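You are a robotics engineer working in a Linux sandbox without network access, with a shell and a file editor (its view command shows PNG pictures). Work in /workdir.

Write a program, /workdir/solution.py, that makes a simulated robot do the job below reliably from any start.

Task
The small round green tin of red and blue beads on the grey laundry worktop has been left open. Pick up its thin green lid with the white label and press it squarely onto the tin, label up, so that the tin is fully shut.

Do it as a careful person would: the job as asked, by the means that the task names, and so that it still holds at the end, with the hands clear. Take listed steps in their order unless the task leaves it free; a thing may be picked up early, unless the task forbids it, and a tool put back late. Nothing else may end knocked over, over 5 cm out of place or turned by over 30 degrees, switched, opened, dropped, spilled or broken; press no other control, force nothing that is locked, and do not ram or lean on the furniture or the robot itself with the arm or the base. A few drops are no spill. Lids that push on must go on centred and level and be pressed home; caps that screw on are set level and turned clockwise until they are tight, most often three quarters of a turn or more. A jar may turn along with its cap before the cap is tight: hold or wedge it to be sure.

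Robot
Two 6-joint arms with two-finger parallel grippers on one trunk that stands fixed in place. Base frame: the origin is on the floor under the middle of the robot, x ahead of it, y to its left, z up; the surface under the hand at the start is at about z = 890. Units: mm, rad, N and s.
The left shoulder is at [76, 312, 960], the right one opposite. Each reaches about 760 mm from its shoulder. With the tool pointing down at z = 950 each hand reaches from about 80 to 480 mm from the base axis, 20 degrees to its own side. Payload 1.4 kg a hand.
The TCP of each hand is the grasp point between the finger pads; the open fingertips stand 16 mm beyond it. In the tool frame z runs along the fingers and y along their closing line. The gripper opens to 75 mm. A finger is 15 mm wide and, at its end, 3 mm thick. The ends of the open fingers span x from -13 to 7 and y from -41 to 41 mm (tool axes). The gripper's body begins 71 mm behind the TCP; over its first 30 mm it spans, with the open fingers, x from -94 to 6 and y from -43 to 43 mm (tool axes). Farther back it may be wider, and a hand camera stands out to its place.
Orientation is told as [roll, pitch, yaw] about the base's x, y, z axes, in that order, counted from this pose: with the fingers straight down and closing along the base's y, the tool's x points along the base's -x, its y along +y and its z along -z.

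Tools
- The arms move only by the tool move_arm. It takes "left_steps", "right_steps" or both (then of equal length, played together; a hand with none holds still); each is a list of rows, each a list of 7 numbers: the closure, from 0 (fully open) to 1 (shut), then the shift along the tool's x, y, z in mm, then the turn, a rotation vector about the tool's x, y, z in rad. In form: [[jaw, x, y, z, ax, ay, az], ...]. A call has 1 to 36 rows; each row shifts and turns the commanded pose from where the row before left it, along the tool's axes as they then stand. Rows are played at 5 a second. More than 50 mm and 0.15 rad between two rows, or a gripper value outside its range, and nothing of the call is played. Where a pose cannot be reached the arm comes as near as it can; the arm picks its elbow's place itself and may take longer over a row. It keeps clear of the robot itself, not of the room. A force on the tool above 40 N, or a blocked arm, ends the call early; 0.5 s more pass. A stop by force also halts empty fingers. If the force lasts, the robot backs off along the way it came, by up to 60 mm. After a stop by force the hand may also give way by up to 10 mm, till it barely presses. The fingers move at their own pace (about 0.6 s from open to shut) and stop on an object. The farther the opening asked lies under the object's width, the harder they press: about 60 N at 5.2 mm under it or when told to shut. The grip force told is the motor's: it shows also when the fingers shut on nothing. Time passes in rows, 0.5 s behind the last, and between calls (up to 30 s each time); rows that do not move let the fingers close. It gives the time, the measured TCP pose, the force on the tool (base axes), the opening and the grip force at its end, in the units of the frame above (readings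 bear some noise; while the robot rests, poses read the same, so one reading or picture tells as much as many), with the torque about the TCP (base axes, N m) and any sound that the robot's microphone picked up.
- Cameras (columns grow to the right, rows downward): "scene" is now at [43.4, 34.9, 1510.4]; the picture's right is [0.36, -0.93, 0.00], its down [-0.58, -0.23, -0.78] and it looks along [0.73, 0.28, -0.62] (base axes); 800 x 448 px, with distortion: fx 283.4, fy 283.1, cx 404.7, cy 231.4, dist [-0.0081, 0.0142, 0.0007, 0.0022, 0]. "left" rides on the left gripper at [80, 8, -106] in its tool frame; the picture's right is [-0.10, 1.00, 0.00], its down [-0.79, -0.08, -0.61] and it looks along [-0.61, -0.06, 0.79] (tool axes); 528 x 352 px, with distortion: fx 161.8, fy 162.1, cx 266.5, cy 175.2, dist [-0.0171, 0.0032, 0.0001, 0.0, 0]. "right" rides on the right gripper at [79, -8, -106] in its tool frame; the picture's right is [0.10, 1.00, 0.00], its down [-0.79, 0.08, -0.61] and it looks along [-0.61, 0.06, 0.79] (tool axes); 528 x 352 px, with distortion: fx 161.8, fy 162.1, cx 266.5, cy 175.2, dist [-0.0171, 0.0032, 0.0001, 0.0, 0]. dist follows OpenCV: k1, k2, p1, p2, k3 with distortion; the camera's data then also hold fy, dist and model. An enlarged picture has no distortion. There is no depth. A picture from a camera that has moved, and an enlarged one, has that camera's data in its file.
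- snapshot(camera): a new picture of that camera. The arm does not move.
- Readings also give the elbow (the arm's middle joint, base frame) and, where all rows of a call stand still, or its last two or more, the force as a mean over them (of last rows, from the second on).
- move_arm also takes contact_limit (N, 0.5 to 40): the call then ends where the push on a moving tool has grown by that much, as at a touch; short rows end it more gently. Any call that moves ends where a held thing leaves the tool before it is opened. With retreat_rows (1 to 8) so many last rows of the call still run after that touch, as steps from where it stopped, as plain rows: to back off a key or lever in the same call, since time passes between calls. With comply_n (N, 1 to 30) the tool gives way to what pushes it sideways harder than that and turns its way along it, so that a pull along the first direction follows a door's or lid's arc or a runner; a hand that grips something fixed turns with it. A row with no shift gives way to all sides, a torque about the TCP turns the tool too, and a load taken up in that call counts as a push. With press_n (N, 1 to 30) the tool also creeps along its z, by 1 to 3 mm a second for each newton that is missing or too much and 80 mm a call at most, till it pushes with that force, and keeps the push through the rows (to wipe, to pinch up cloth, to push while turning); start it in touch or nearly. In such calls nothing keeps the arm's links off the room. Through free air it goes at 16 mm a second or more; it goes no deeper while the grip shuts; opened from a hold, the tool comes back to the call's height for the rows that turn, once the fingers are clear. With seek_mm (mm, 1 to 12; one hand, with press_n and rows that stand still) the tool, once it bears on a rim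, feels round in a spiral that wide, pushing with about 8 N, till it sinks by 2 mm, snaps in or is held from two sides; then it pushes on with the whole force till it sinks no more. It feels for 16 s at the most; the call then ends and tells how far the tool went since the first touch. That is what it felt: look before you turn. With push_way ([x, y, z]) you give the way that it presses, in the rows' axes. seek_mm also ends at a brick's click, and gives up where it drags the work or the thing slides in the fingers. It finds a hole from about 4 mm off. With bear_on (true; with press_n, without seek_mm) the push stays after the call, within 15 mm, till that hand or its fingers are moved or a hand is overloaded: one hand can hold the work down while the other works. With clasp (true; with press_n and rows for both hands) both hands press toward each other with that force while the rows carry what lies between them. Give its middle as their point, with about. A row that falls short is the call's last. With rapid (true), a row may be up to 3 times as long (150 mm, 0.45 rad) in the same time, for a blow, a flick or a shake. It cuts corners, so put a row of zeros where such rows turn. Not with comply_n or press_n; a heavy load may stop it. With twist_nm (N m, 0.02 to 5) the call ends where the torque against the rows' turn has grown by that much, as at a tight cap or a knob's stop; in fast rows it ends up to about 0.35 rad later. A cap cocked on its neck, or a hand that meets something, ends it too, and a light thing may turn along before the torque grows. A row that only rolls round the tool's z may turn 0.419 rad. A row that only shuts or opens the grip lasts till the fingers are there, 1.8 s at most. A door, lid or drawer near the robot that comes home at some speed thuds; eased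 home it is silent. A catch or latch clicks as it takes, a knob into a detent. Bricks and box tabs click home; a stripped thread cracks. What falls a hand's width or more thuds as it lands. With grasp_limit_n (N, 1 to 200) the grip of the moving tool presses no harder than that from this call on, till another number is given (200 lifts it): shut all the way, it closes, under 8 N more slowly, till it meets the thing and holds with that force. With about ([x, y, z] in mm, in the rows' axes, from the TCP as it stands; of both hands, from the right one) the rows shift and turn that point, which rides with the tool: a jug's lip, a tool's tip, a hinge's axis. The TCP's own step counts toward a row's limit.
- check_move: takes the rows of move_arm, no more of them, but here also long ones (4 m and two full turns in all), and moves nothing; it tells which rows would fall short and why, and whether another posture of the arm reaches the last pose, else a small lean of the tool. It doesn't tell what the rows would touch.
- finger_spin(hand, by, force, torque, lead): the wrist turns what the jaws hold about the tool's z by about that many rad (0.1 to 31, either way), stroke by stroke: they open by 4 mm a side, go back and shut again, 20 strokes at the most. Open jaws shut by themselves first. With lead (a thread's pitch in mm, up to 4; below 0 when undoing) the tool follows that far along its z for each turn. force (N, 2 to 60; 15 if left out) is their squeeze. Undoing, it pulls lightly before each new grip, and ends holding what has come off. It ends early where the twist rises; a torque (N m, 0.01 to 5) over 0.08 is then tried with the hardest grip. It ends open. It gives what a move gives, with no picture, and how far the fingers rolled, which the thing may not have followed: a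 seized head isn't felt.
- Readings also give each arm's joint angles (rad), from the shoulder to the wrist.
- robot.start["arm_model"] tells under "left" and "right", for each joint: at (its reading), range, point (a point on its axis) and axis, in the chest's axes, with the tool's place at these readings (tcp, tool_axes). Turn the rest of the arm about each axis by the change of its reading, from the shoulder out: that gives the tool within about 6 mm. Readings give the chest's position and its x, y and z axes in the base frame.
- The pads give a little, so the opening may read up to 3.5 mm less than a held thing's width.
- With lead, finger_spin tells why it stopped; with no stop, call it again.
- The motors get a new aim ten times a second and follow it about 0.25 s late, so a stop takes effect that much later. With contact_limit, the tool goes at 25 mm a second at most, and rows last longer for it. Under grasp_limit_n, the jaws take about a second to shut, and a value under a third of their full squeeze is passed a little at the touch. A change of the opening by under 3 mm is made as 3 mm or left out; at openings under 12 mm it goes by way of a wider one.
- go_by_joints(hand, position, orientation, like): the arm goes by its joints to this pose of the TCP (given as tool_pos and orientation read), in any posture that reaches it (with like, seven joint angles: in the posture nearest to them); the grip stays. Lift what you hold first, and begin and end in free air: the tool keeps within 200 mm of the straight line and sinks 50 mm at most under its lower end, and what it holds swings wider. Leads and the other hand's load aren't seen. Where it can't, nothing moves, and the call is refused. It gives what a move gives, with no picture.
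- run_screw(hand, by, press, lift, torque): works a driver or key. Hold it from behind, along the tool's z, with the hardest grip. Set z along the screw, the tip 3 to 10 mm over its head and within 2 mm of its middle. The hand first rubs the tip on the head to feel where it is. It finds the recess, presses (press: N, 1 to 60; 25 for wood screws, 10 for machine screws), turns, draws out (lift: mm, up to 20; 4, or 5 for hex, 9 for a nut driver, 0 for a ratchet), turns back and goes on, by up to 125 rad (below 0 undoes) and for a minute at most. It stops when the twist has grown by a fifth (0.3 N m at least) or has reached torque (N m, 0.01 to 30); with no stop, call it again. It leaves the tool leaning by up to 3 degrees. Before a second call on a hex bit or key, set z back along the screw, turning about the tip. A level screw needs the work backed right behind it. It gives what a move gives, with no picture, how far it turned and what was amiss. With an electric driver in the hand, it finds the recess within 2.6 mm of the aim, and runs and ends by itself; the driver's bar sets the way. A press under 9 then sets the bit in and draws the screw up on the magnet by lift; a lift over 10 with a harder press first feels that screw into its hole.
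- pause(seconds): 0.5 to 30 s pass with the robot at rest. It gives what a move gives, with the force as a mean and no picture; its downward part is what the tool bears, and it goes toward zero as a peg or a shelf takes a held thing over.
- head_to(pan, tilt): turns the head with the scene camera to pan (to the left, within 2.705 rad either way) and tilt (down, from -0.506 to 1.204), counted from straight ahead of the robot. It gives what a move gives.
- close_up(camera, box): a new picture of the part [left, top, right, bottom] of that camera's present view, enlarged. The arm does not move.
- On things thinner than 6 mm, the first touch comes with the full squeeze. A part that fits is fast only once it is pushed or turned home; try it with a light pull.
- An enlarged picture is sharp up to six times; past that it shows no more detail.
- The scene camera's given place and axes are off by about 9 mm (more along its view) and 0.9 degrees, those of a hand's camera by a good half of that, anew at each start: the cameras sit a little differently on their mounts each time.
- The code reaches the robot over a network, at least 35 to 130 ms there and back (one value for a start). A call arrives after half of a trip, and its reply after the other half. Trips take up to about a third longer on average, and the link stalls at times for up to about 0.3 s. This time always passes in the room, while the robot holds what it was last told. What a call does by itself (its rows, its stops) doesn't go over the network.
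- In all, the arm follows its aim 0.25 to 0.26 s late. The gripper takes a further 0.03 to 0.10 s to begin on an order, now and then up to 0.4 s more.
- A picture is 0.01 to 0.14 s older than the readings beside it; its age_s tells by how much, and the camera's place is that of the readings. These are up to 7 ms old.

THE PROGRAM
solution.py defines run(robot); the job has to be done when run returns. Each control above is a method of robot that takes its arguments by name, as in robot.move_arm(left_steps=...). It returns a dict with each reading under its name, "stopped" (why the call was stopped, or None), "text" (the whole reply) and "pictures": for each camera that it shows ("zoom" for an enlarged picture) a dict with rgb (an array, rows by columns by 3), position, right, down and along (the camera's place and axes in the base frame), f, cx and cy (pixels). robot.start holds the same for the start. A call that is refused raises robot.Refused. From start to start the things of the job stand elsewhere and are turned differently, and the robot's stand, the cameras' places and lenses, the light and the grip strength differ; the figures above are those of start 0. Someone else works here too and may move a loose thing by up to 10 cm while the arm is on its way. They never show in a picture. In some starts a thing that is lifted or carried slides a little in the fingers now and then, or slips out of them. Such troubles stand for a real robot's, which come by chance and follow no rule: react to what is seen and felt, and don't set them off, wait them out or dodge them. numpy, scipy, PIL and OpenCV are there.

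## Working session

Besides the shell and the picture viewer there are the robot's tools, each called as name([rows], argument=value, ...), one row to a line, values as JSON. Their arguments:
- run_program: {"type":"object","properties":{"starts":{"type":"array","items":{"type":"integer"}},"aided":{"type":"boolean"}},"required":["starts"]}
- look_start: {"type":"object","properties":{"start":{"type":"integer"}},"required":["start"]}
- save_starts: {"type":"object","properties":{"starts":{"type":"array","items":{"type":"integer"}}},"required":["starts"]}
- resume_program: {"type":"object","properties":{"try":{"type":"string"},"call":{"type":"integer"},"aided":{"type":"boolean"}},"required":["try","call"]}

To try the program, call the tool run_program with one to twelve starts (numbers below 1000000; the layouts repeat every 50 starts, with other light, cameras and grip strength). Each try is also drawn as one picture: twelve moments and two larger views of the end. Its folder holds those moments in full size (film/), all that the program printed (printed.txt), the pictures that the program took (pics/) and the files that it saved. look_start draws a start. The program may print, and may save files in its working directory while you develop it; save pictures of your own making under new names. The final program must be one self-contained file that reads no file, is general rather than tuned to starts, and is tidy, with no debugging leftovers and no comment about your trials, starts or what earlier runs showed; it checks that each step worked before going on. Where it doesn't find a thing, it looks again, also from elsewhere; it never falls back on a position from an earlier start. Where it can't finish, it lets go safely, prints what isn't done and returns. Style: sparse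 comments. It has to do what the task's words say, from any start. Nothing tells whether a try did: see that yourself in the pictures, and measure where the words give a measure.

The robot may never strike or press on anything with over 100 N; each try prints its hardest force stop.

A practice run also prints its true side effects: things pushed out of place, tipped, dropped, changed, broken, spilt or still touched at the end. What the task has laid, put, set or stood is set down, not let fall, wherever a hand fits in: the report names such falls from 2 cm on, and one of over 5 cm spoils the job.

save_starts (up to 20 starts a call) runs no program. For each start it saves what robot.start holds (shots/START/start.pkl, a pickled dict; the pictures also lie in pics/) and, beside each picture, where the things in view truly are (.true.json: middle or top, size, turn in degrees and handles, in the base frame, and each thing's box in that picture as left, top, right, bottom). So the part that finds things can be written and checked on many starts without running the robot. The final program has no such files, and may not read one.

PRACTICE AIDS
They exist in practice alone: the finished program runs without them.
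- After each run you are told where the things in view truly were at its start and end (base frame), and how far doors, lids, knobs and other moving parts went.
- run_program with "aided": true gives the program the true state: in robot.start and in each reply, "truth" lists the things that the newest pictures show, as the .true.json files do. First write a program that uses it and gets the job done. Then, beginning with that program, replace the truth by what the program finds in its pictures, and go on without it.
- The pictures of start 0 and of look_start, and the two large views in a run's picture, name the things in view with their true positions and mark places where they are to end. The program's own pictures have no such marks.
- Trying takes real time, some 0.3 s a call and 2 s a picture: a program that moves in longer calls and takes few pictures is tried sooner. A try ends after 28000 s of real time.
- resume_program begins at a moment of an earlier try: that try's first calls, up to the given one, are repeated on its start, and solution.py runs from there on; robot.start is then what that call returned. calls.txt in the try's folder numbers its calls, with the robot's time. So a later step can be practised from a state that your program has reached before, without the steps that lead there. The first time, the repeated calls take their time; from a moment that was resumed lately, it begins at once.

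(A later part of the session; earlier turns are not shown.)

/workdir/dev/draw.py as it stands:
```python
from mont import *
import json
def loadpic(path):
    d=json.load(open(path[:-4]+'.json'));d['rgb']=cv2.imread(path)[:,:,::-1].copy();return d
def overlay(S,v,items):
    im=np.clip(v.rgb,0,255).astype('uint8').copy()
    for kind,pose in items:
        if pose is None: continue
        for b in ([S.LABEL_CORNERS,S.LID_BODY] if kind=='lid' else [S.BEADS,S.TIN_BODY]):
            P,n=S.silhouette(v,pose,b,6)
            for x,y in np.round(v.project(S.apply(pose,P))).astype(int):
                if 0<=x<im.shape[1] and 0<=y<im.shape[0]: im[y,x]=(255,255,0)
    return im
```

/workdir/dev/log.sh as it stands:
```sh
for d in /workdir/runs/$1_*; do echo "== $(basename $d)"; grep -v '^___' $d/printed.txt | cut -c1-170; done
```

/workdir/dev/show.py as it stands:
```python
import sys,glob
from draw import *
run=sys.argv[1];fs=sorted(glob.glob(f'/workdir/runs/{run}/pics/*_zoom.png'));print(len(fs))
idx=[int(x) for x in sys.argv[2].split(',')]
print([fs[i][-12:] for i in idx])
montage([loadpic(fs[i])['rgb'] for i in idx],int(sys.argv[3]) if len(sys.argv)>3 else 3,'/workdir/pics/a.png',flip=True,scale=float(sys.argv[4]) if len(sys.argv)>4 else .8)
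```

run_program(starts=[3,4])

```text
start 3: the program ran to its end; ended at 65 s after 63 calls; force stops 0; side effects: none; picture: runs/016_start3/film.png
truly, at the start (base frame, mm): small notions tin middle [454.0, -51.0, 899.0], turned -153.0 degrees; thimble middle [517.0, -200.0, 900.0], turned 90.0 degrees; sock middle [547.0, 395.0, 895.0], its own corners (two of the hem, then the upper outer ends) [[699.0, 513.0, 899.0], [497.0, 470.0, 892.0], [432.0, 232.0, 893.0], [511.0, 218.0, 894.0]], the middle of its top edge [576.0, 438.0, 892.0], 100% lying open; notions tin lid middle [470.0, 70.0, 892.0], turned 90.0 degrees; washing machine power button middle [304.0, -250.0, 760.0], slid to -0.0 (shut 0.0, open 2.0); washing machine start button middle [304.0, -355.0, 760.0], slid to -0.0 (shut 0.0, open 2.0); washing machine soap drawer middle [387.0, 86.0, 770.0], slid to 0.0 (shut 0.0, open 200.0); laundry capsule middle [795.0, -183.0, 898.0], turned 151.0 degrees; laundry capsule middle [793.0, -122.0, 899.0], turned 131.0 degrees; washing machine program dial middle [296.0, -95.0, 776.0], turned to -0.0 degrees (shut 0.0, open 315.0); laundry capsule middle [800.0, -57.0, 898.0], turned 111.0 degrees; laundry capsule middle [793.0, 0.0, 899.0], turned 90.0 degrees
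truly, at the end (base frame, mm): small notions tin middle [455.0, -50.0, 899.0], turned -154.0 degrees; thimble middle [517.0, -200.0, 900.0], turned 90.0 degrees; sock middle [547.0, 395.0, 895.0], its own corners (two of the hem, then the upper outer ends) [[699.0, 513.0, 899.0], [497.0, 470.0, 892.0], [432.0, 232.0, 893.0], [511.0, 218.0, 894.0]], the middle of its top edge [576.0, 438.0, 892.0], 100% lying open; washing machine start button middle [304.0, -355.0, 760.0], slid to -0.0 (shut 0.0, open 2.0); washing machine power button middle [304.0, -250.0, 760.0], slid to -0.0 (shut 0.0, open 2.0); notions tin lid middle [455.0, -50.0, 911.0], turned 80.0 degrees; washing machine soap drawer middle [387.0, 86.0, 770.0], slid to 0.0 (shut 0.0, open 200.0); washing machine program dial middle [296.0, -95.0, 776.0], turned to -0.0 degrees (shut 0.0, open 315.0)
truly, parts that move: washing machine power button slides from 0 (shut) to 2 (open) mm: -0 at the start, -0 to -0 on the way, -0 at the end; washing machine start button slides from 0 (shut) to 2 (open) mm: -0 at the start, -0 to -0 on the way, -0 at the end; washing machine soap drawer slides from 0 (shut) to 200 (open) mm: 0 at the start, 0 to 0 on the way, 0 at the end; washing machine program dial turns from 0 (shut) to 315 (open) degrees: -0 at the start, -0 to -0 on the way, -0 at the end; washer water valve turns from 0 (shut) to 90 (open) degrees: 0 at the start, 0 to 0 on the way, 0 at the end
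 z 905.9 sh 0.87 w 57.7 29.5
   hold tip-lid [ 3.1  0.3 -6.3] n [ 0.1 -0.1] z 937.7 sh 0.88 w 57.7 29.0
   align [-3.  -6.6] h 16.2 n [0.6 0. ] 0.89 tilt 4.4
   align [0.3 0.2] h 12.8 n [ 0.3 -0.1] 0.9 tilt 4.5
   hold tip-lid [ 2.9  0.3 -6.3] n [ 1.9 -0.2] z 923.9 sh 0.84 w 57.7 29.0
   seated? along 3.9 side 0.3 w -0.9 tilt 1.2 0.69
   # 48.9 heard: snap
   pressed 27 [ 0.3 -0.5 22.2] snapped True
   seated? along 2.2 side 0.0 w 0.6 tilt 0.1 0.89
The lid has snapped home and the tin is shut.
_____________________________________________________________________________________________________________________________________________________________________________________________________________________________________________________________________________________________________________________________________________________________________________________________________________________________________________________________________________________________________________________________________________________________________________________________________________________________________________________________________________________________________________________________________________________________________________________________________________________________________________________________________________________________________________________________________________________________________________________________________________________________________________________________________________________________________________________________________________________________________________________________________________________________________________________________________________________________________________________________________________________________________________________________________________________________________________________________________________________________________________________________________________________________________________________________________________________________________________________________________________________________________________________________________________________________________________________________________________________________________________________________________________________________________________________________________________________________________________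___________________________________________________________________________________________________

start 4: the program ran to its end; ended at 334 s after 372 calls; force stops 0; side effects: none; picture: runs/016_start4/film.png
truly, at the start (base frame, mm): small notions tin middle [628.0, 6.0, 899.0], turned 97.0 degrees; thimble middle [517.0, -200.0, 900.0], turned 90.0 degrees; sock middle [547.0, 395.0, 895.0], its own corners (two of the hem, then the upper outer ends) [[699.0, 513.0, 899.0], [497.0, 470.0, 892.0], [432.0, 232.0, 893.0], [511.0, 218.0, 894.0]], the middle of its top edge [576.0, 438.0, 892.0], 100% lying open; laundry capsule middle [795.0, -183.0, 898.0], turned 151.0 degrees; laundry capsule middle [793.0, -122.0, 899.0], turned 131.0 degrees; washing machine program dial middle [296.0, -95.0, 776.0], turned to -0.0 degrees (shut 0.0, open 315.0); notions tin lid middle [470.0, 70.0, 892.0], turned 90.0 degrees; laundry capsule middle [800.0, -57.0, 898.0], turned 111.0 degrees; laundry capsule middle [793.0, 0.0, 899.0], turned 90.0 degrees
truly, at the end (base frame, mm): small notions tin middle [628.0, 6.0, 899.0], turned 97.0 degrees; thimble middle [517.0, -200.0, 900.0], turned 90.0 degrees; washing machine start button middle [304.0, -355.0, 760.0], slid to -0.0 (shut 0.0, open 2.0); washing machine power button middle [304.0, -250.0, 760.0], slid to -0.0 (shut 0.0, open 2.0); sock middle [547.0, 395.0, 895.0], its own corners (two of the hem, then the upper outer ends) [[699.0, 513.0, 899.0], [497.0, 470.0, 892.0], [432.0, 232.0, 893.0], [511.0, 218.0, 894.0]], the middle of its top edge [576.0, 438.0, 892.0], 100% lying open; washing machine program dial middle [296.0, -95.0, 776.0], turned to -0.0 degrees (shut 0.0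, open 315.0)
truly, parts that move: washing machine program dial turns from 0 (shut) to 315 (open) degrees: -0 at the start, -0 to -0 on the way, -0 at the end; washing machine power button slides from 0 (shut) to 2 (open) mm: -0 at the start, -0 to -0 on the way, -0 at the end; washing machine start button slides from 0 (shut) to 2 (open) mm: -0 at the start, -0 to -0 on the way, -0 at the end; washing machine soap drawer slides from 0 (shut) to 200 (open) mm: 0 at the start, 0 to 0 on the way, 0 at the end; washer water valve turns from 0 (shut) to 90 (open) degrees: 0 at the start, 0 to 0 on the way, 0 at the end
 -0.3] h 15.4 askew 0.2 0.74 tilt 1.6
   down tip-lid [ 2.3 -0.1 -4.9] n [0. 0.] z 897.6 sh 0.54 w 66.7 0.1 F [-3.6 -2.8  1.6]
   down tip-lid [ 2.2 -0.2 -4.8] n [ 0. -0.] z 897.3 sh 0.54 w 66.7 0.0 F [-5.8 -4.9  0.8]
   down tip-lid [ 2.1 -0.1 -4.8] n [ 0. -0.] z 897.4 sh 0.54 w 66.7 0.0 F [-2.6 -1.4  3.1]
   down tip-lid [ 2.2 -0.1 -4.9] n [0.1 0. ] z 897.1 sh 0.54 w 66.7 0.1 F [-6.6 -6.6  3.5]
Starting over: the held lid can't be seen.
Not done: the lid could not be pressed home on the tin.
___________________________________________________________________________________________________________________________________________________________________________________________________________________________________________________________________________________________________________________________________________________________________________________________________________________________________________________________________________________________________________________________________________________________________________________________________________________________________________________________________________________________________________________________________________________________________________________________________________________________________________________________________________________________________________________________________________________________________________________________________________________________________________________________________________________________________________________________________________________________________________________________________________________________________________________________________________________________________________________________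_____________________________________________________________________________________________________________________________________________________________________________________________________________________________________________________________________________________________________________________________________________________________________________________________________________________________________________________________________________________________________________________________________________________________________________________________________________________________________________________________________________________________________________________________________________________
```

```bash
cd /workdir/dev; sh log.sh 016
```

```text
== 016_start3
  scene lid [466.  73. 895.] 0.88
  scene tin [449. -50. 908.] 0.75
  mount [-1.  -1.2  5.9] 0.46
  mount [-1.  -1.2  5.9] 0.47
  plan right [28.  0.] lid [460.  79. 906.] tin [452. -38. 914.]
   reach [15.9 -4.7] h 42.5 askew 0.7 0.89 tilt 3.8
   reach [ 3.5 -0.6] h 13.7 askew 0.7 0.88 tilt 3.7
   reach [-1.1 -0.1] h 16.5 askew 0.2 0.89 tilt 3.7
   down tip-lid [ 3.1  0.1 -6.2] n [-0.  -0.1] z 906.2 sh 0.91 w 66.8 0.0 F [3.6 3.8 3.4]
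   hold tip-lid [ 3.1  0.3 -6.3] n [-0.  -0.1] z 905.9 sh 0.87 w 57.7 29.5
   hold tip-lid [ 3.1  0.3 -6.3] n [ 0.1 -0.1] z 937.7 sh 0.88 w 57.7 29.0
   align [-3.  -6.6] h 16.2 n [0.6 0. ] 0.89 tilt 4.4
   align [0.3 0.2] h 12.8 n [ 0.3 -0.1] 0.9 tilt 4.5
   hold tip-lid [ 2.9  0.3 -6.3] n [ 1.9 -0.2] z 923.9 sh 0.84 w 57.7 29.0
   seated? along 3.9 side 0.3 w -0.9 tilt 1.2 0.69
   # 48.9 heard: snap
   pressed 27 [ 0.3 -0.5 22.2] snapped True
   seated? along 2.2 side 0.0 w 0.6 tilt 0.1 0.89
The lid has snapped home and the tin is shut.
== 016_start4
  scene lid [452.  52. 895.] 0.91
  scene tin [603. -12. 908.] 0.76
  mount [-2.4  6.4  8.2] 0.23
  mount [-2.4  6.5  8.2] 0.25
  plan right [48.  0.] lid [466.  65. 903.] tin [629.   2. 910.]
   reach [18.9 -1.6] h 48.6 askew 1.0 0.94 tilt 0.7
   reach [3.8 2.1] h 16.3 askew 0.3 0.79 tilt 0.7
   reach [-2.4  2.3] h 15.6 askew 0.2 0.83 tilt 0.6
   reach [0.2 0.9] h 12.6 askew 0.7 0.75 tilt 0.7
   down tip-lid [ 0.4 -0.4 -4.7] n [ 0.1 -0. ] z 897.3 sh 0.54 w 67.0 0.0 F [-4.3 -4.2  1.2]
   down tip-lid [ 0.5 -0.4 -4.8] n [0.1 0.1] z 897.2 sh 0.54 w 67.0 0.0 F [-8.1 -6.2  1.1]
   down tip-lid [ 0.5 -0.4 -4.8] n [0.1 0. ] z 897.0 sh 0.53 w 67.0 0.1 F [-1.2 -2.5  6. ]
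   down tip-lid [ 0.6 -0.4 -4.8] n [0.2 0.1] z 897.0 sh 0.53 w 67.0 0.0 F [-4.1 -5.9  3.9]
Starting over: the held lid can't be seen.
  scene lid [456.  56. 895.] 0.91
  scene tin [603. -12. 908.] 0.76
  plan right [48.  0.] lid [469.  69. 903.] tin [628.   4. 910.]
   reach [18.7 -2.1] h 46.8 askew 0.9 0.95 tilt 0.9
   reach [3.4 1.5] h 16.4 askew 0.1 0.8 tilt 0.9
   reach [-0.2  1.7] h 14.7 askew 0.2 0.78 tilt 0.9
   down tip-lid [ 4.  -1.7 -4.7] n [-0.1 -0. ] z 897.3 sh 0.54 w 66.7 0.0 F [-2.3 -3.2  2.1]
   down tip-lid [ 3.8 -1.8 -4.7] n [-0.1 -0. ] z 897.2 sh 0.53 w 66.7 0.1 F [-1.  -1.1  3.2]
   down tip-lid [ 4.1 -1.7 -4.7] n [0.  0.1] z 896.9 sh 0.54 w 66.7 0.1 F [-6.8 -6.6  1.4]
   down tip-lid [ 4.  -1.7 -4.7] n [0. 0.] z 896.9 sh 0.52 w 66.7 0.1 F [-5.6 -5.6  3.4]
Starting over: the held lid can't be seen.
  scene lid [457.  54. 895.] 0.9
  scene tin [603. -12. 908.] 0.76
  plan right [48.  0.] lid [470.  69. 903.] tin [630.   6. 910.]
   reach [18.4 -3.6] h 48.8 askew 0.7 0.94 tilt 1.1
   reach [3.6 0.5] h 18.1 askew 0.3 0.84 tilt 1.1
   reach [-0.8  0.4] h 14.7 askew 0.4 0.78 tilt 1.1
   down tip-lid [ 5.5  0.3 -4.7] n [ 0.  -0.1] z 897.5 sh 0.56 w 65.9 0.1 F [-4.4 -4.6  0.3]
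   down tip-lid [ 5.5  0.2 -4.7] n [-0.1 -0.1] z 897.7 sh 0.55 w 65.9 0.1 F [3.  2.3 3.1]
   down tip-lid [ 5.4  0.3 -4.7] n [0. 0.] z 897.3 sh 0.55 w 65.9 0.0 F [-2.8 -2.9  3.2]
   down tip-lid [ 5.5  0.2 -4.7] n [ 0.  -0.1] z 896.8 sh 0.55 w 65.9 0.0 F [-5.9 -5.8  2.5]
Starting over: the held lid can't be seen.
  scene lid [457.  56. 895.] 0.91
  scene tin [603. -14. 908.] 0.76
  plan right [48.  0.] lid [470.  72. 903.] tin [629.   7. 910.]
   reach [14.5 -2.8] h 49.7 askew 0.5 0.94 tilt 1.3
   reach [0.7 1.5] h 16.7 askew 0.2 0.84 tilt 1.3
   reach [-2.8  1.5] h 22.5 askew 0.8 0.91 tilt 1.3
   reach [1.4 1.4] h 15.1 askew 0.3 0.79 tilt 1.3
   reach [-0.2  0.8] h 17.2 askew 0.6 0.85 tilt 1.3
   down tip-lid [ 4.1 -0.3 -4.8] n [ 0.1 -0. ] z 897.6 sh 0.54 w 66.2 0.2 F [-1.7 -0.9  2. ]
   down tip-lid [ 4.2 -0.3 -4.8] n [ 0.1 -0. ] z 897.3 sh 0.55 w 66.2 0.0 F [-3.2 -3.7  2.3]
   down tip-lid [ 3.9 -0.4 -4.8] n [-0.  -0.1] z 897.2 sh 0.55 w 66.2 0.0 F [-3.  -2.4  3.6]
   down tip-lid [ 4.2 -0.3 -4.8] n [ 0.1 -0. ] z 897.3 sh 0.54 w 66.2 0.0 F [-3.7 -4.1  3.9]
Starting over: the held lid can't be seen.
  scene lid [458.  57. 895.] 0.9
  scene tin [603. -14. 908.] 0.75
  plan right [48.  0.] lid [471.  72. 903.] tin [631.   8. 909.]
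   reach [15.6 -2.1] h 46.8 askew 0.7 0.94 tilt 1.4
   reach [3.5 0.4] h 16.5 askew 0.3 0.78 tilt 1.4
   reach [-1.4  0.4] h 15.4 askew 0.3 0.8 tilt 1.4
   down tip-lid [ 6.1 -0.4 -4.7] n [-0.  0.] z 897.5 sh 0.57 w 68.5 0.1 F [-4.8 -4.4  0.9]
   down tip-lid [ 6.1 -0.4 -4.8] n [ 0. -0.] z 897.3 sh 0.56 w 68.5 0.1 F [-2.1 -2.8  2.1]
   down tip-lid [ 6.1 -0.4 -4.8] n [0.1 0. ] z 897.2 sh 0.58 w 68.5 0.0 F [-4.7 -5.3  3. ]
   down tip-lid [ 6.  -0.4 -4.8] n [-0.  0.] z 897.2 sh 0.57 w 68.5 0.1 F [-1.2 -2.1  5.2]
Starting over: the held lid can't be seen.
  scene lid [460.  58. 895.] 0.9
  scene tin [603. -14. 908.] 0.75
  plan right [48.  0.] lid [473.  74. 903.] tin [631.   9. 909.]
   reach [16.7 -3.6] h 50.5 askew 0.3 0.95 tilt 1.5
   reach [3.3 0.6] h 19.1 askew 0.3 0.86 tilt 1.5
   reach [0.2 0.6] h 16.0 askew 0.3 0.8 tilt 1.5
   down tip-lid [ 4.9 -0.6 -4.8] n [-0.1 -0.1] z 897.4 sh 0.54 w 65.6 0.1 F [-5.  -3.7  1.6]
   down tip-lid [ 5.2 -0.6 -4.8] n [-0.1 -0. ] z 897.3 sh 0.56 w 65.6 0.1 F [-5.3 -5.1  2.2]
   down tip-lid [ 5.4 -0.5 -4.8] n [-0.1 -0.1] z 897.3 sh 0.55 w 65.4 0.0 F [-2.8 -2.5  3.9]
   down tip-lid [ 5.4 -0.5 -4.9] n [-0.1 -0.1] z 896.9 sh 0.55 w 65.4 0.0 F [-7.4 -6.3  3.5]
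Starting over: the held lid can't be seen.
  scene lid [463.  60. 895.] 0.91
  scene tin [603. -14. 908.] 0.75
  plan right [48.  0.] lid [475.  75. 903.] tin [631.   9. 910.]
   reach [15.9 -3. ] h 48.1 askew 0.5 0.95 tilt 1.6
   reach [2.5 1.9] h 12.8 askew 0.3 0.73 tilt 1.6
   reach [-1.6  1.8] h 19.1 askew 0.8 0.89 tilt 1.6
   reach [-1.4  0.5] h 19.1 askew 0.8 0.88 tilt 1.5
   down tip-lid [ 3.5  0.4 -4.7] n [-0. -0.] z 897.7 sh 0.55 w 68.5 0.1 F [-3.6 -3.8  1.8]
   down tip-lid [ 3.6  0.5 -4.7] n [-0.  -0.1] z 897.6 sh 0.56 w 68.5 0.1 F [-4.  -2.6  1. ]
   down tip-lid [ 3.7  0.4 -4.8] n [ 0.  -0.1] z 897.3 sh 0.58 w 68.5 0.1 F [-6.7 -5.2  1.6]
   down tip-lid [ 3.7  0.4 -4.8] n [ 0. -0.] z 897.6 sh 0.55 w 68.5 0.0 F [ 0.  -0.4  5. ]
Starting over: the held lid can't be seen.
  scene lid [463.  62. 895.] 0.91
  scene tin [603. -14. 908.] 0.75
  plan right [48.  0.] lid [476.  78. 903.] tin [630.   9. 910.]
   reach [18.3 -3.3] h 46.0 askew 0.7 0.94 tilt 1.6
   reach [ 1.5 -1.6] h 21.6 askew 0.7 0.89 tilt 1.6
   reach [ 0.9 -0.3] h 15.4 askew 0.2 0.74 tilt 1.6
   down tip-lid [ 2.3 -0.1 -4.9] n [0. 0.] z 897.6 sh 0.54 w 66.7 0.1 F [-3.6 -2.8  1.6]
   down tip-lid [ 2.2 -0.2 -4.8] n [ 0. -0.] z 897.3 sh 0.54 w 66.7 0.0 F [-5.8 -4.9  0.8]
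   down tip-lid [ 2.1 -0.1 -4.8] n [ 0. -0.] z 897.4 sh 0.54 w 66.7 0.0 F [-2.6 -1.4  3.1]
   down tip-lid [ 2.2 -0.1 -4.9] n [0.1 0. ] z 897.1 sh 0.54 w 66.7 0.1 F [-6.6 -6.6  3.5]
Starting over: the held lid can't be seen.
Not done: the lid could not be pressed home on the tin.
```

```bash
cd /workdir/dev; python show.py 016_start4 5,6,7,9,10,14 3 1
```

```text
116
['015_zoom.png', '019_zoom.png', '022_zoom.png', '028_zoom.png', '031_zoom.png', '040_zoom.png']
```

View /workdir/pics/a.png

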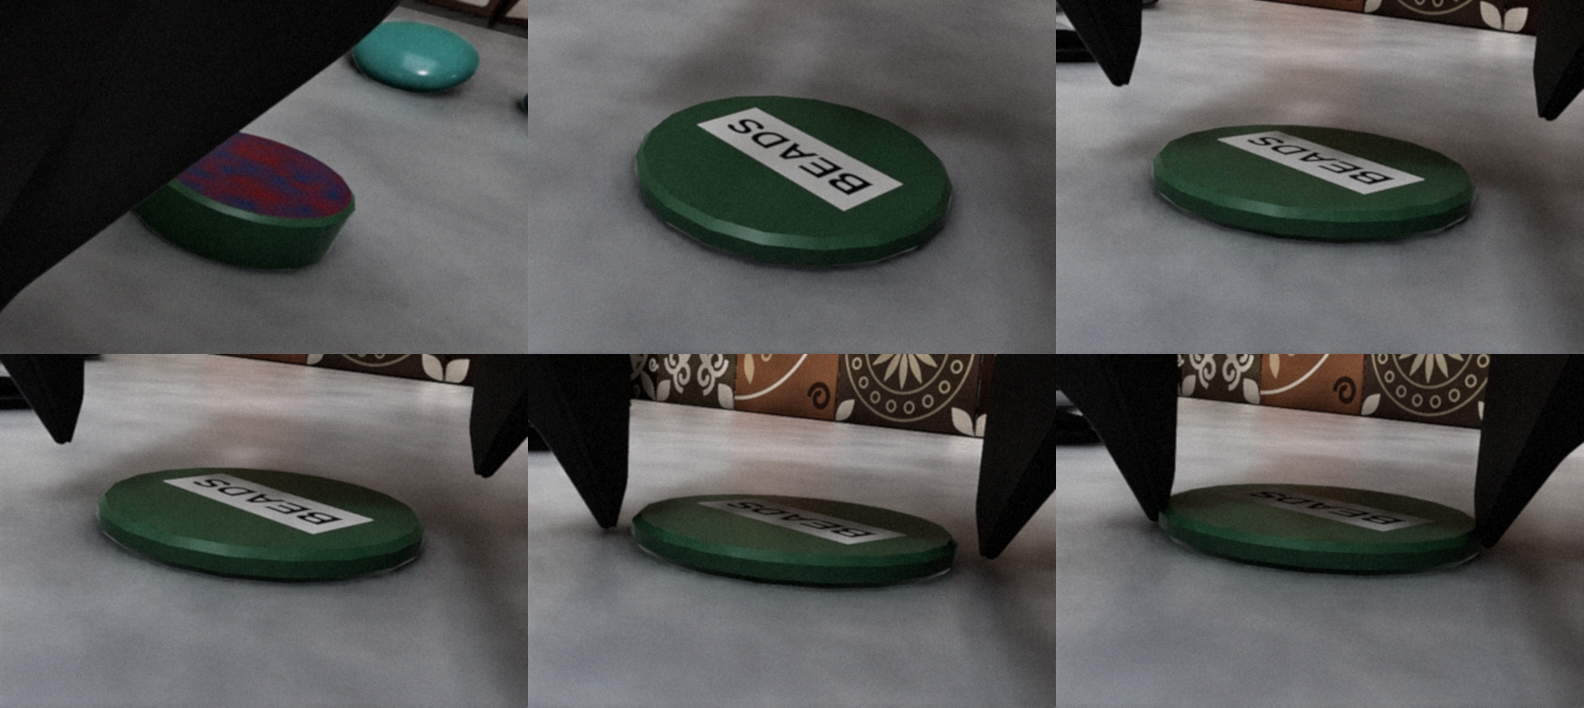

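View /workdir/runs/016_start4/film.png

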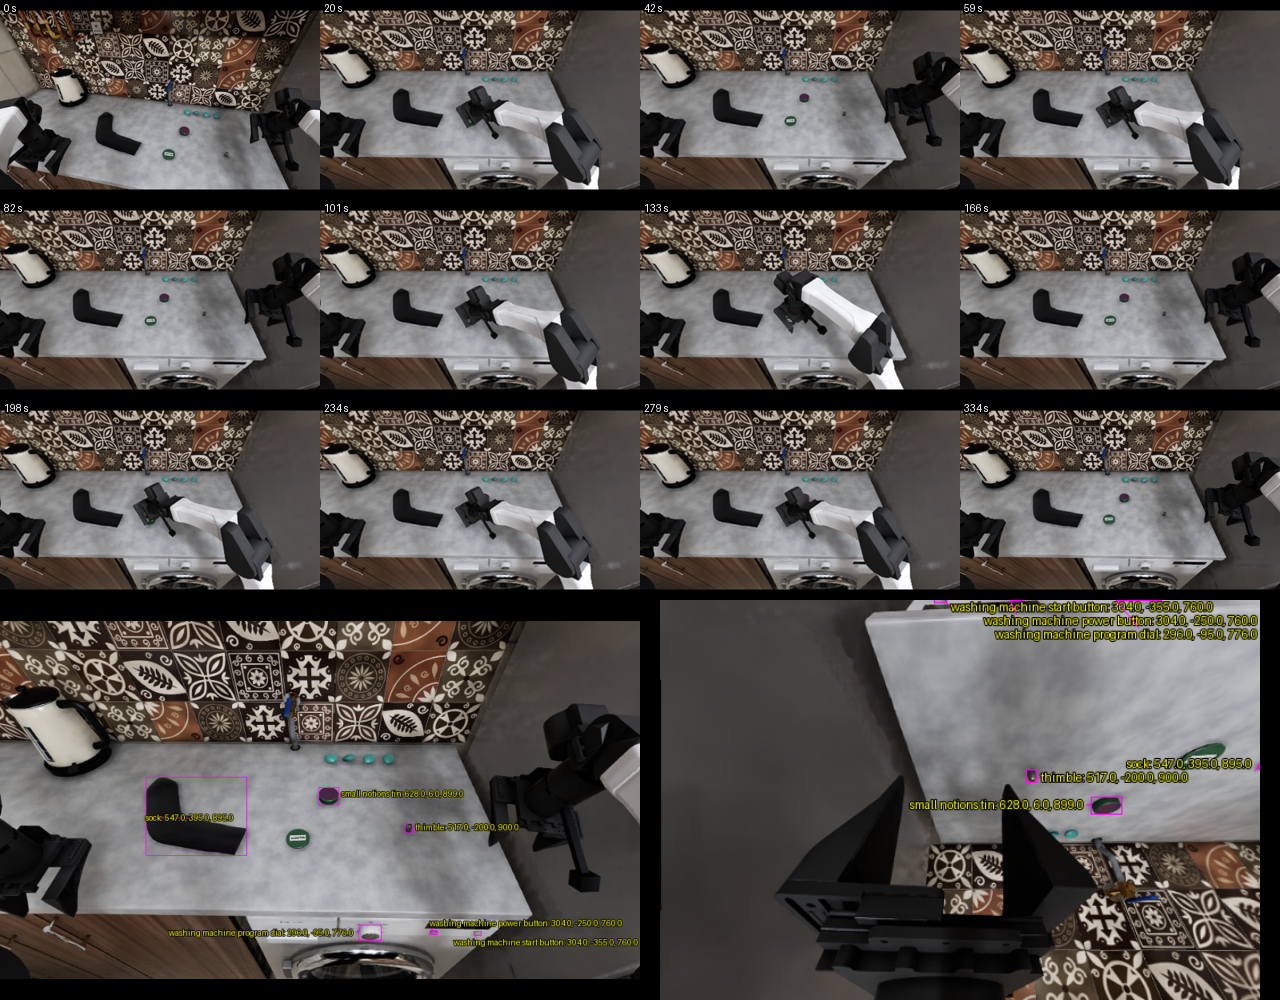

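```bash
cd /workdir/dev; ls; wc -l p1_vision.py p2_arm.py p3_job.py; cat p1_vision.py
```

```text
__pycache__
an1.py
an10.py
an11.py
an12.py
an2.py
an3.py
an4.py
an5.py
an6.py
an7.py
an8.py
an9.py
draw.py
kin0.py
lib0.py
log.sh
mk.sh
mont.py
off.py
old
p1_vision.py
p2_arm.py
p3_job.py
show.py
vis0.py
x1.py
x2.py
x3.py
x4.py
x5.py
xc.py
  304 p1_vision.py
  319 p2_arm.py
  389 p3_job.py
 1012 total
"""Pick up the green lid and press it onto the tin of beads.

Lengths are in mm. A pose is a pair (rotation matrix, position). The lid's and
the tin's own frames have their origin in the middle of their top face, z up.
"""
from collections import namedtuple

import cv2
import numpy as np
from scipy import ndimage, stats
from scipy.spatial.transform import Rotation

TABLE_Z = 890.0
LID_R, LID_H = 29.0, 5.0
TIN_R, TIN_H = 27.5, 18.0
BEVEL, FACETS = 1.5, 20
LABEL = np.array([19.4, 7.8])
UP = np.array([0.0, 0.0, 1.0])

Pose = namedtuple("Pose", "R p")


def turn(vector):
    return cv2.Rodrigues(np.asarray(vector, float))[0]


def rotvec(R):
    return Rotation.from_matrix(R).as_rotvec()


def unit(v):
    return v / (np.linalg.norm(v, axis=-1, keepdims=True) + 1e-12)


def angle(a, b):
    return np.arctan2(np.linalg.norm(np.cross(a, b)), a @ b)


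def aligning(a, b):
    """The shortest rotation that takes direction a to direction b."""
    return turn(unit(np.cross(a, b)) * angle(a, b))


def chain(a, b):
    return Pose(a.R @ b.R, a.R @ b.p + a.p)


def inverse(a):
    return Pose(a.R.T, -a.R.T @ a.p)


def apply(a, points):
    return points @ a.R.T + a.p


def ring(radius, z, n=FACETS):
    a = np.arange(n) * 2 * np.pi / n
    return np.c_[radius * np.cos(a), radius * np.sin(a), np.full(n, z)]


def bevelled(radius, height):
    return np.vstack([ring(radius - BEVEL, 0), ring(radius, -BEVEL),
                      ring(radius, BEVEL - height), ring(radius - BEVEL, -height)])


BODIES = {"lid": bevelled(LID_R, LID_H), "tin": bevelled(TIN_R, TIN_H)}
BEADS = ring(25.8, 0.2, 60)
LABEL_CORNERS = np.c_[np.array([[1, 1], [-1, 1], [-1, -1], [1, -1]]) * LABEL, np.zeros(4)]


# ---------------------------------------------------------------- seeing

class View:
    """One picture with its colour classes; 3D points are in the camera's frame."""

    def __init__(self, picture):
        rgb = picture["rgb"].astype(np.float32)
        self.size = np.array(rgb.shape[1::-1])
        self.f = np.array([picture["f"], picture.get("fy", picture["f"])])
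        self.centre = np.array([picture["cx"], picture["cy"]])
        axes = np.c_[picture["right"], picture["down"], picture["along"]]
        self.camera = Pose(turn(rotvec(axes)), np.array(picture["position"], float))
        soft = cv2.GaussianBlur(rgb, (0, 0), 0.9)
        few = soft[::4, ::4].reshape(-1, 3)
        grey = few[(np.ptp(few, axis=1) < 0.09 * few.sum(1)) & (few.sum(1) > 170)]
        white = np.median(grey, axis=0) if len(grey) > 50 else np.full(3, 128.0)
        gain = (white.mean() / white).astype(np.float32)
        self.rgb = rgb * gain
        r, g, b = np.moveaxis(soft * gain, 2, 0)
        total = r + g + b + 25
        self.light = (r + g + b) / np.float32(white.sum())
        self.green = np.minimum(g - 0.6 * r - 0.4 * b, 3 * (g - np.maximum(r, b))) / total
        self.teal = (b - r) / total
        self.bead = (np.maximum(r, b) - g - 3 * np.maximum(g - b - 3, 0)) / total

    def project(self, points):
        return points[..., :2] / points[..., 2:] * self.f + self.centre

    def ray(self, pixels):
        xy = (np.asarray(pixels, float) - self.centre) / self.f
        return np.concatenate([xy, np.ones_like(xy[..., :1])], axis=-1)

    def inside(self, pixels, margin=0):
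        return np.all((pixels >= margin) & (pixels <= self.size - 1 - margin), axis=-1)

    def profiles(self, image, pixels, normals, offsets):
        at = (pixels[:, None] + normals[:, None] * np.asarray(offsets)[None, :, None]).astype(np.float32)
        return cv2.remap(np.asarray(image, np.float32), at[..., 0], at[..., 1], cv2.INTER_LINEAR,
                         borderMode=cv2.BORDER_REPLICATE)

    def mask(self, kind):
        if kind == "beads":
            return self.bead > 0.06
        green = (self.green > 0.035) & (self.teal < 0.13)
        if kind == "green":
            return green
        if kind == "black":
            return (self.light < 0.3) & ~green & (self.bead < 0.06)
        return ~green & (self.bead < 0.06)

    def class_edges(self, mask, pixels, normals, reach):
        """Offsets along the normals at which the mask is left, and whether it is."""
        offsets = np.arange(-reach - 3, reach + 3.1)
        rows = self.profiles(mask, pixels, normals, offsets)
        step = rows[:, :-5] + rows[:, 1:-4] + rows[:, 2:-3] - rows[:, 3:-2] - rows[:, 4:-1] - rows[:, 5:]
        where = offsets[2:-3] + 0.5
        best = (step - abs(where) / reach).argmax(1)
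        return where[best], step[np.arange(len(rows)), best] > 1.5

    def sharp_edges(self, pixels, normals, reach=2.0, hue_only=False):
        """Sub-pixel offsets of the steepest change of colour, and its size."""
        offsets = np.arange(-reach - 1.5, reach + 1.6, 0.5)
        along = normals[:, ::-1] * [1, -1]
        rows = sum(self.profiles(self.rgb, pixels + k * along, normals, offsets) for k in (-1, 0, 1)) / 3
        rows = np.where(np.reshape(hue_only, (-1, 1, 1)), rows @ np.array([[-0.6], [1.0], [-0.4]]), rows)
        change = rows[:, :3].mean(1) - rows[:, -3:].mean(1)
        slope = -ndimage.gaussian_filter1d((rows * unit(change)[:, None]).sum(2), 1.3, axis=1, order=1)
        i = slope[:, 3:-3].argmax(1) + 3
        a, b, c = (slope[np.arange(len(i)), i + k] for k in (-1, 0, 1))
        shift = np.clip((a - c) / np.minimum(a - 2 * b + c, -1e-6), -2, 2)
        return offsets[i] + 0.25 * shift, np.linalg.norm(change, axis=1)


def blobs(mask, least):
    found = cv2.findContours(mask.astype(np.uint8), cv2.RETR_LIST, cv2.CHAIN_APPROX_NONE)[0]
    found = [c for c in found if -cv2.contourArea(c, True) >= least]
    return sorted(found, key=cv2.contourArea, reverse=True)[:40]


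def filled(view, outline, grow=0):
    image = np.zeros(view.size[::-1], np.uint8)
    hull = cv2.convexHull(np.round(outline).astype(np.int32))
    cv2.fillConvexPoly(image, hull, 1)
    if grow:
        cv2.polylines(image, [hull], True, 1, 2 * int(grow))
    return image > 0


def label_outlines(view):
    """Pale patches with green around them."""
    green = view.mask("green")
    within = np.zeros_like(green)
    for outline in blobs(green, 20):
        within |= filled(view, outline)
    pale = ndimage.binary_erosion(within) & view.mask("pale")
    found = []
    for outline in blobs(ndimage.binary_opening(pale, np.ones((2, 2))), 4):
        patch = filled(view, outline)
        around = filled(view, outline, max(2, 0.06 * np.sqrt(patch.sum()))) & ~patch
        if green[around].mean() > 0.6 and np.percentile(view.light[patch], 70) > 1.2 * np.median(view.light[around]):
            found.append(outline[:, 0].astype(float))
    return found


def bead_outlines(view):
    """Patches of red and blue beside some green."""
    green = view.mask("green")
    found = []
    for outline in blobs(view.mask("beads"), 12):
        patch = filled(view, outline)
        tint = view.teal[patch]
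        around = filled(view, outline, max(3, 0.15 * np.sqrt(patch.sum()))) & ~patch
        if tint.min() < -0.1 and tint.max() > -0.02 and np.ptp(tint) > 0.15 and green[around].mean() > 0.04:
            found.append(outline[:, 0].astype(float))
    return found


OUTLINES = {"lid": label_outlines, "tin": bead_outlines}


def silhouette(view, pose, body, spacing=3.0):
    """Evenly spread points of a convex body's outline, and their outward normals in the picture."""
    pixels = view.project(apply(pose, body))
    order = cv2.convexHull(pixels.astype(np.float32), returnPoints=False)[:, 0]
    a, b = order, np.roll(order, -1)
    sides = pixels[b] - pixels[a]
    lengths = np.linalg.norm(sides, axis=1)
    ends = np.cumsum(lengths)
    along = np.linspace(0, ends[-1], int(np.clip(ends[-1] / spacing, 24, 320)), endpoint=False) + 0.5
    i = np.minimum(np.searchsorted(ends, along), len(ends) - 1)
    share = (1 - (ends[i] - along) / np.maximum(lengths[i], 1e-9))[:, None]
    return body[a[i]] * (1 - share) + body[b[i]] * share, unit(sides[i] @ np.array([[0, -1], [1, 0]]))


def track(view, pose, kind, up, hidden, reaches):
    """Fit the lid or the tin to the picture's edges. Returns the share of edges that agree, and the pose.

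    up is the expected normal and hidden marks covered pixels. Each of the reaches is one pass that
    seeks the edges so many pixels away; 0 is a sub-pixel pass.
    """
    green, black = view.mask("green"), view.mask("black")
    body = BODIES[kind]
    face = (LABEL_CORNERS, ~green) if kind == "lid" else (BEADS, view.mask("beads") | black)
    crease = body[FACETS:2 * FACETS]
    for reach in reaches:
        if not 60 < pose.p[2] < LID_R * view.f[0] / 30:
            return 0.0, pose
        eye = inverse(pose).p
        samples = []
        for part, mask in [face, (body, green)] + ([] if reach else [(crease, green)]):
            P, n = silhouette(view, pose, part)
            px = view.project(apply(pose, P))
            clear = view.inside(px, 4) & (view.profiles(hidden, px, n, [-3, 0, 3]).max(1) < 0.5)
            if part is BODIES["tin"]:
                clear &= P[:, 2] < -0.5 * BEVEL
            if part is crease:
                clear &= (P * (eye - P))[:, :2].sum(1) > 0
            foot = P[:, 2] < body[-1, 2] + 1.01 * BEVEL
            wall = (P[:, 2] < -1.01 * BEVEL) & ~foot
            if reach:
                offset, found = view.class_edges(mask, px, n, reach)
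            else:
                offset, contrast = view.sharp_edges(px, n, hue_only=foot)
                found = (contrast > 8) & (view.profiles(mask, px, n, [-5, -3, -2]).max(1) > 0.5)
            found &= view.profiles(black, px, n, [3, 6]).min(1) < 0.5
            weight = np.select([wall, foot], [0.15, 0.4], 1.0) * clear
            samples.append((P, n, px + n * offset[:, None], weight * found, weight))
        P, n, edge, weight, expected = map(np.concatenate, zip(*samples))
        if np.count_nonzero(weight) < 20:
            return 0.0, pose
        prior = np.array([0.02, 0.02, 0.02, 60, 60, 1e4 if reach and kind == "tin" else 1])
        for _ in range(4):
            X = apply(pose, P)
            miss = ((edge - view.project(X)) * n).sum(1)
            pull = n * view.f / X[:, 2:]
            pull = np.c_[pull, -(pull * X[:, :2]).sum(1) / X[:, 2]]
            J = np.c_[pull, np.cross(P, pull @ pose.R)]
            root = np.sqrt(weight) / (1 + (miss / max(0.5 * reach, 0.6)) ** 2)
            lean = np.r_[0, 0, 0, np.cross(UP, pose.R.T @ up)]
            step = np.linalg.lstsq(np.vstack([J * root[:, None], np.diag(prior)]),
                                   np.r_[miss * root, prior * lean], rcond=None)[0]
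            pose = Pose(pose.R @ turn(step[3:]), pose.p + step[:3])
    return (weight * (abs(miss) < 1.2)).sum() / expected.sum(), pose


def lid_guesses(view, up, hidden):
    """Poses that put the label's corners on those of a pale patch."""
    guesses = []
    for outline in label_outlines(view)[:2]:
        hull = cv2.convexHull(outline.astype(np.float32))
        quads = (cv2.approxPolyDP(hull, slack * cv2.arcLength(hull, True), True)[:, 0]
                 for slack in np.arange(0.01, 0.12, 0.005))
        for quad in [q for q in quads if len(q) == 4][:1]:
            for order in ([3, 2, 1, 0], [0, 3, 2, 1]):
                _, turns, shifts, _ = cv2.solvePnPGeneric(LABEL_CORNERS, view.ray(quad[order])[:, :2].copy(),
                                                          np.eye(3), None, flags=cv2.SOLVEPNP_IPPE)
                guesses += [Pose(turn(r.ravel()), t.ravel()) for r, t in zip(turns, shifts) if np.isfinite(r).all()]
    return sorted((g for g in guesses if angle(g.R[:, 2], up) < 1.0), key=lambda g: angle(g.R[:, 2], up))[:3]


def tin_guesses(view, up, hidden):
    """Poses that put the beads' edge, or the tin's foot, on the near side of a patch as wide as it."""
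    whole = ndimage.binary_closing(view.mask("green") | view.mask("beads"), iterations=2) & ~hidden
    rims = [(outline, TIN_R - BEVEL, 0) for outline in bead_outlines(view)[:1]]
    rims += [(outline[:, 0], TIN_R - 0.5, TIN_H - BEVEL) for outline in blobs(whole, 600)[:2]]
    guesses = []
    for outline, radius, depth in rims:
        rays = unit(view.ray(outline))
        across = unit(np.cross(rays.mean(0), up))
        ahead = np.cross(up, across)
        sideways = rays @ across
        distance = 2 * radius / np.ptp(sideways)
        nearest = rays[np.arctan2(rays @ up, rays @ ahead).argmin()]
        nearest = unit(nearest + across * ((sideways.min() + sideways.max()) / 2 - nearest @ across))
        rim = nearest * (distance - radius * nearest @ ahead - 0.5 * depth * nearest @ up)
        guesses.append(Pose(aligning(UP, up), rim + radius * ahead + depth * up))
    return guesses


def find(view, kind, up, guess=None, cover=None):
    """The pose of the lid or the tin in the camera's frame, or None. cover is the pose of a lid in front."""
    hidden = np.zeros(view.size[::-1], bool)
    if cover:
        hidden = filled(view, view.project(apply(cover, BODIES["lid"])), 3)
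    fits = []
    for start in ([guess] if guess else []) + (lid_guesses if kind == "lid" else tin_guesses)(view, up, hidden):
        _, rough = track(view, start, kind, up, hidden, (16, 8, 5, 3))
        for spin in [0] if kind == "lid" else np.arange(3) * 2 * np.pi / (3 * FACETS):
            fits.append(track(view, Pose(rough.R @ turn(UP * spin), rough.p), kind, up, hidden, (0, 0, 0, 0)))
        if max(share for share, _ in fits) > 0.75:
            break
    share, pose = max(fits, key=lambda fit: fit[0], default=(0, None))
    find.share = share  # dbg
    return pose if share > 0.5 else None
```

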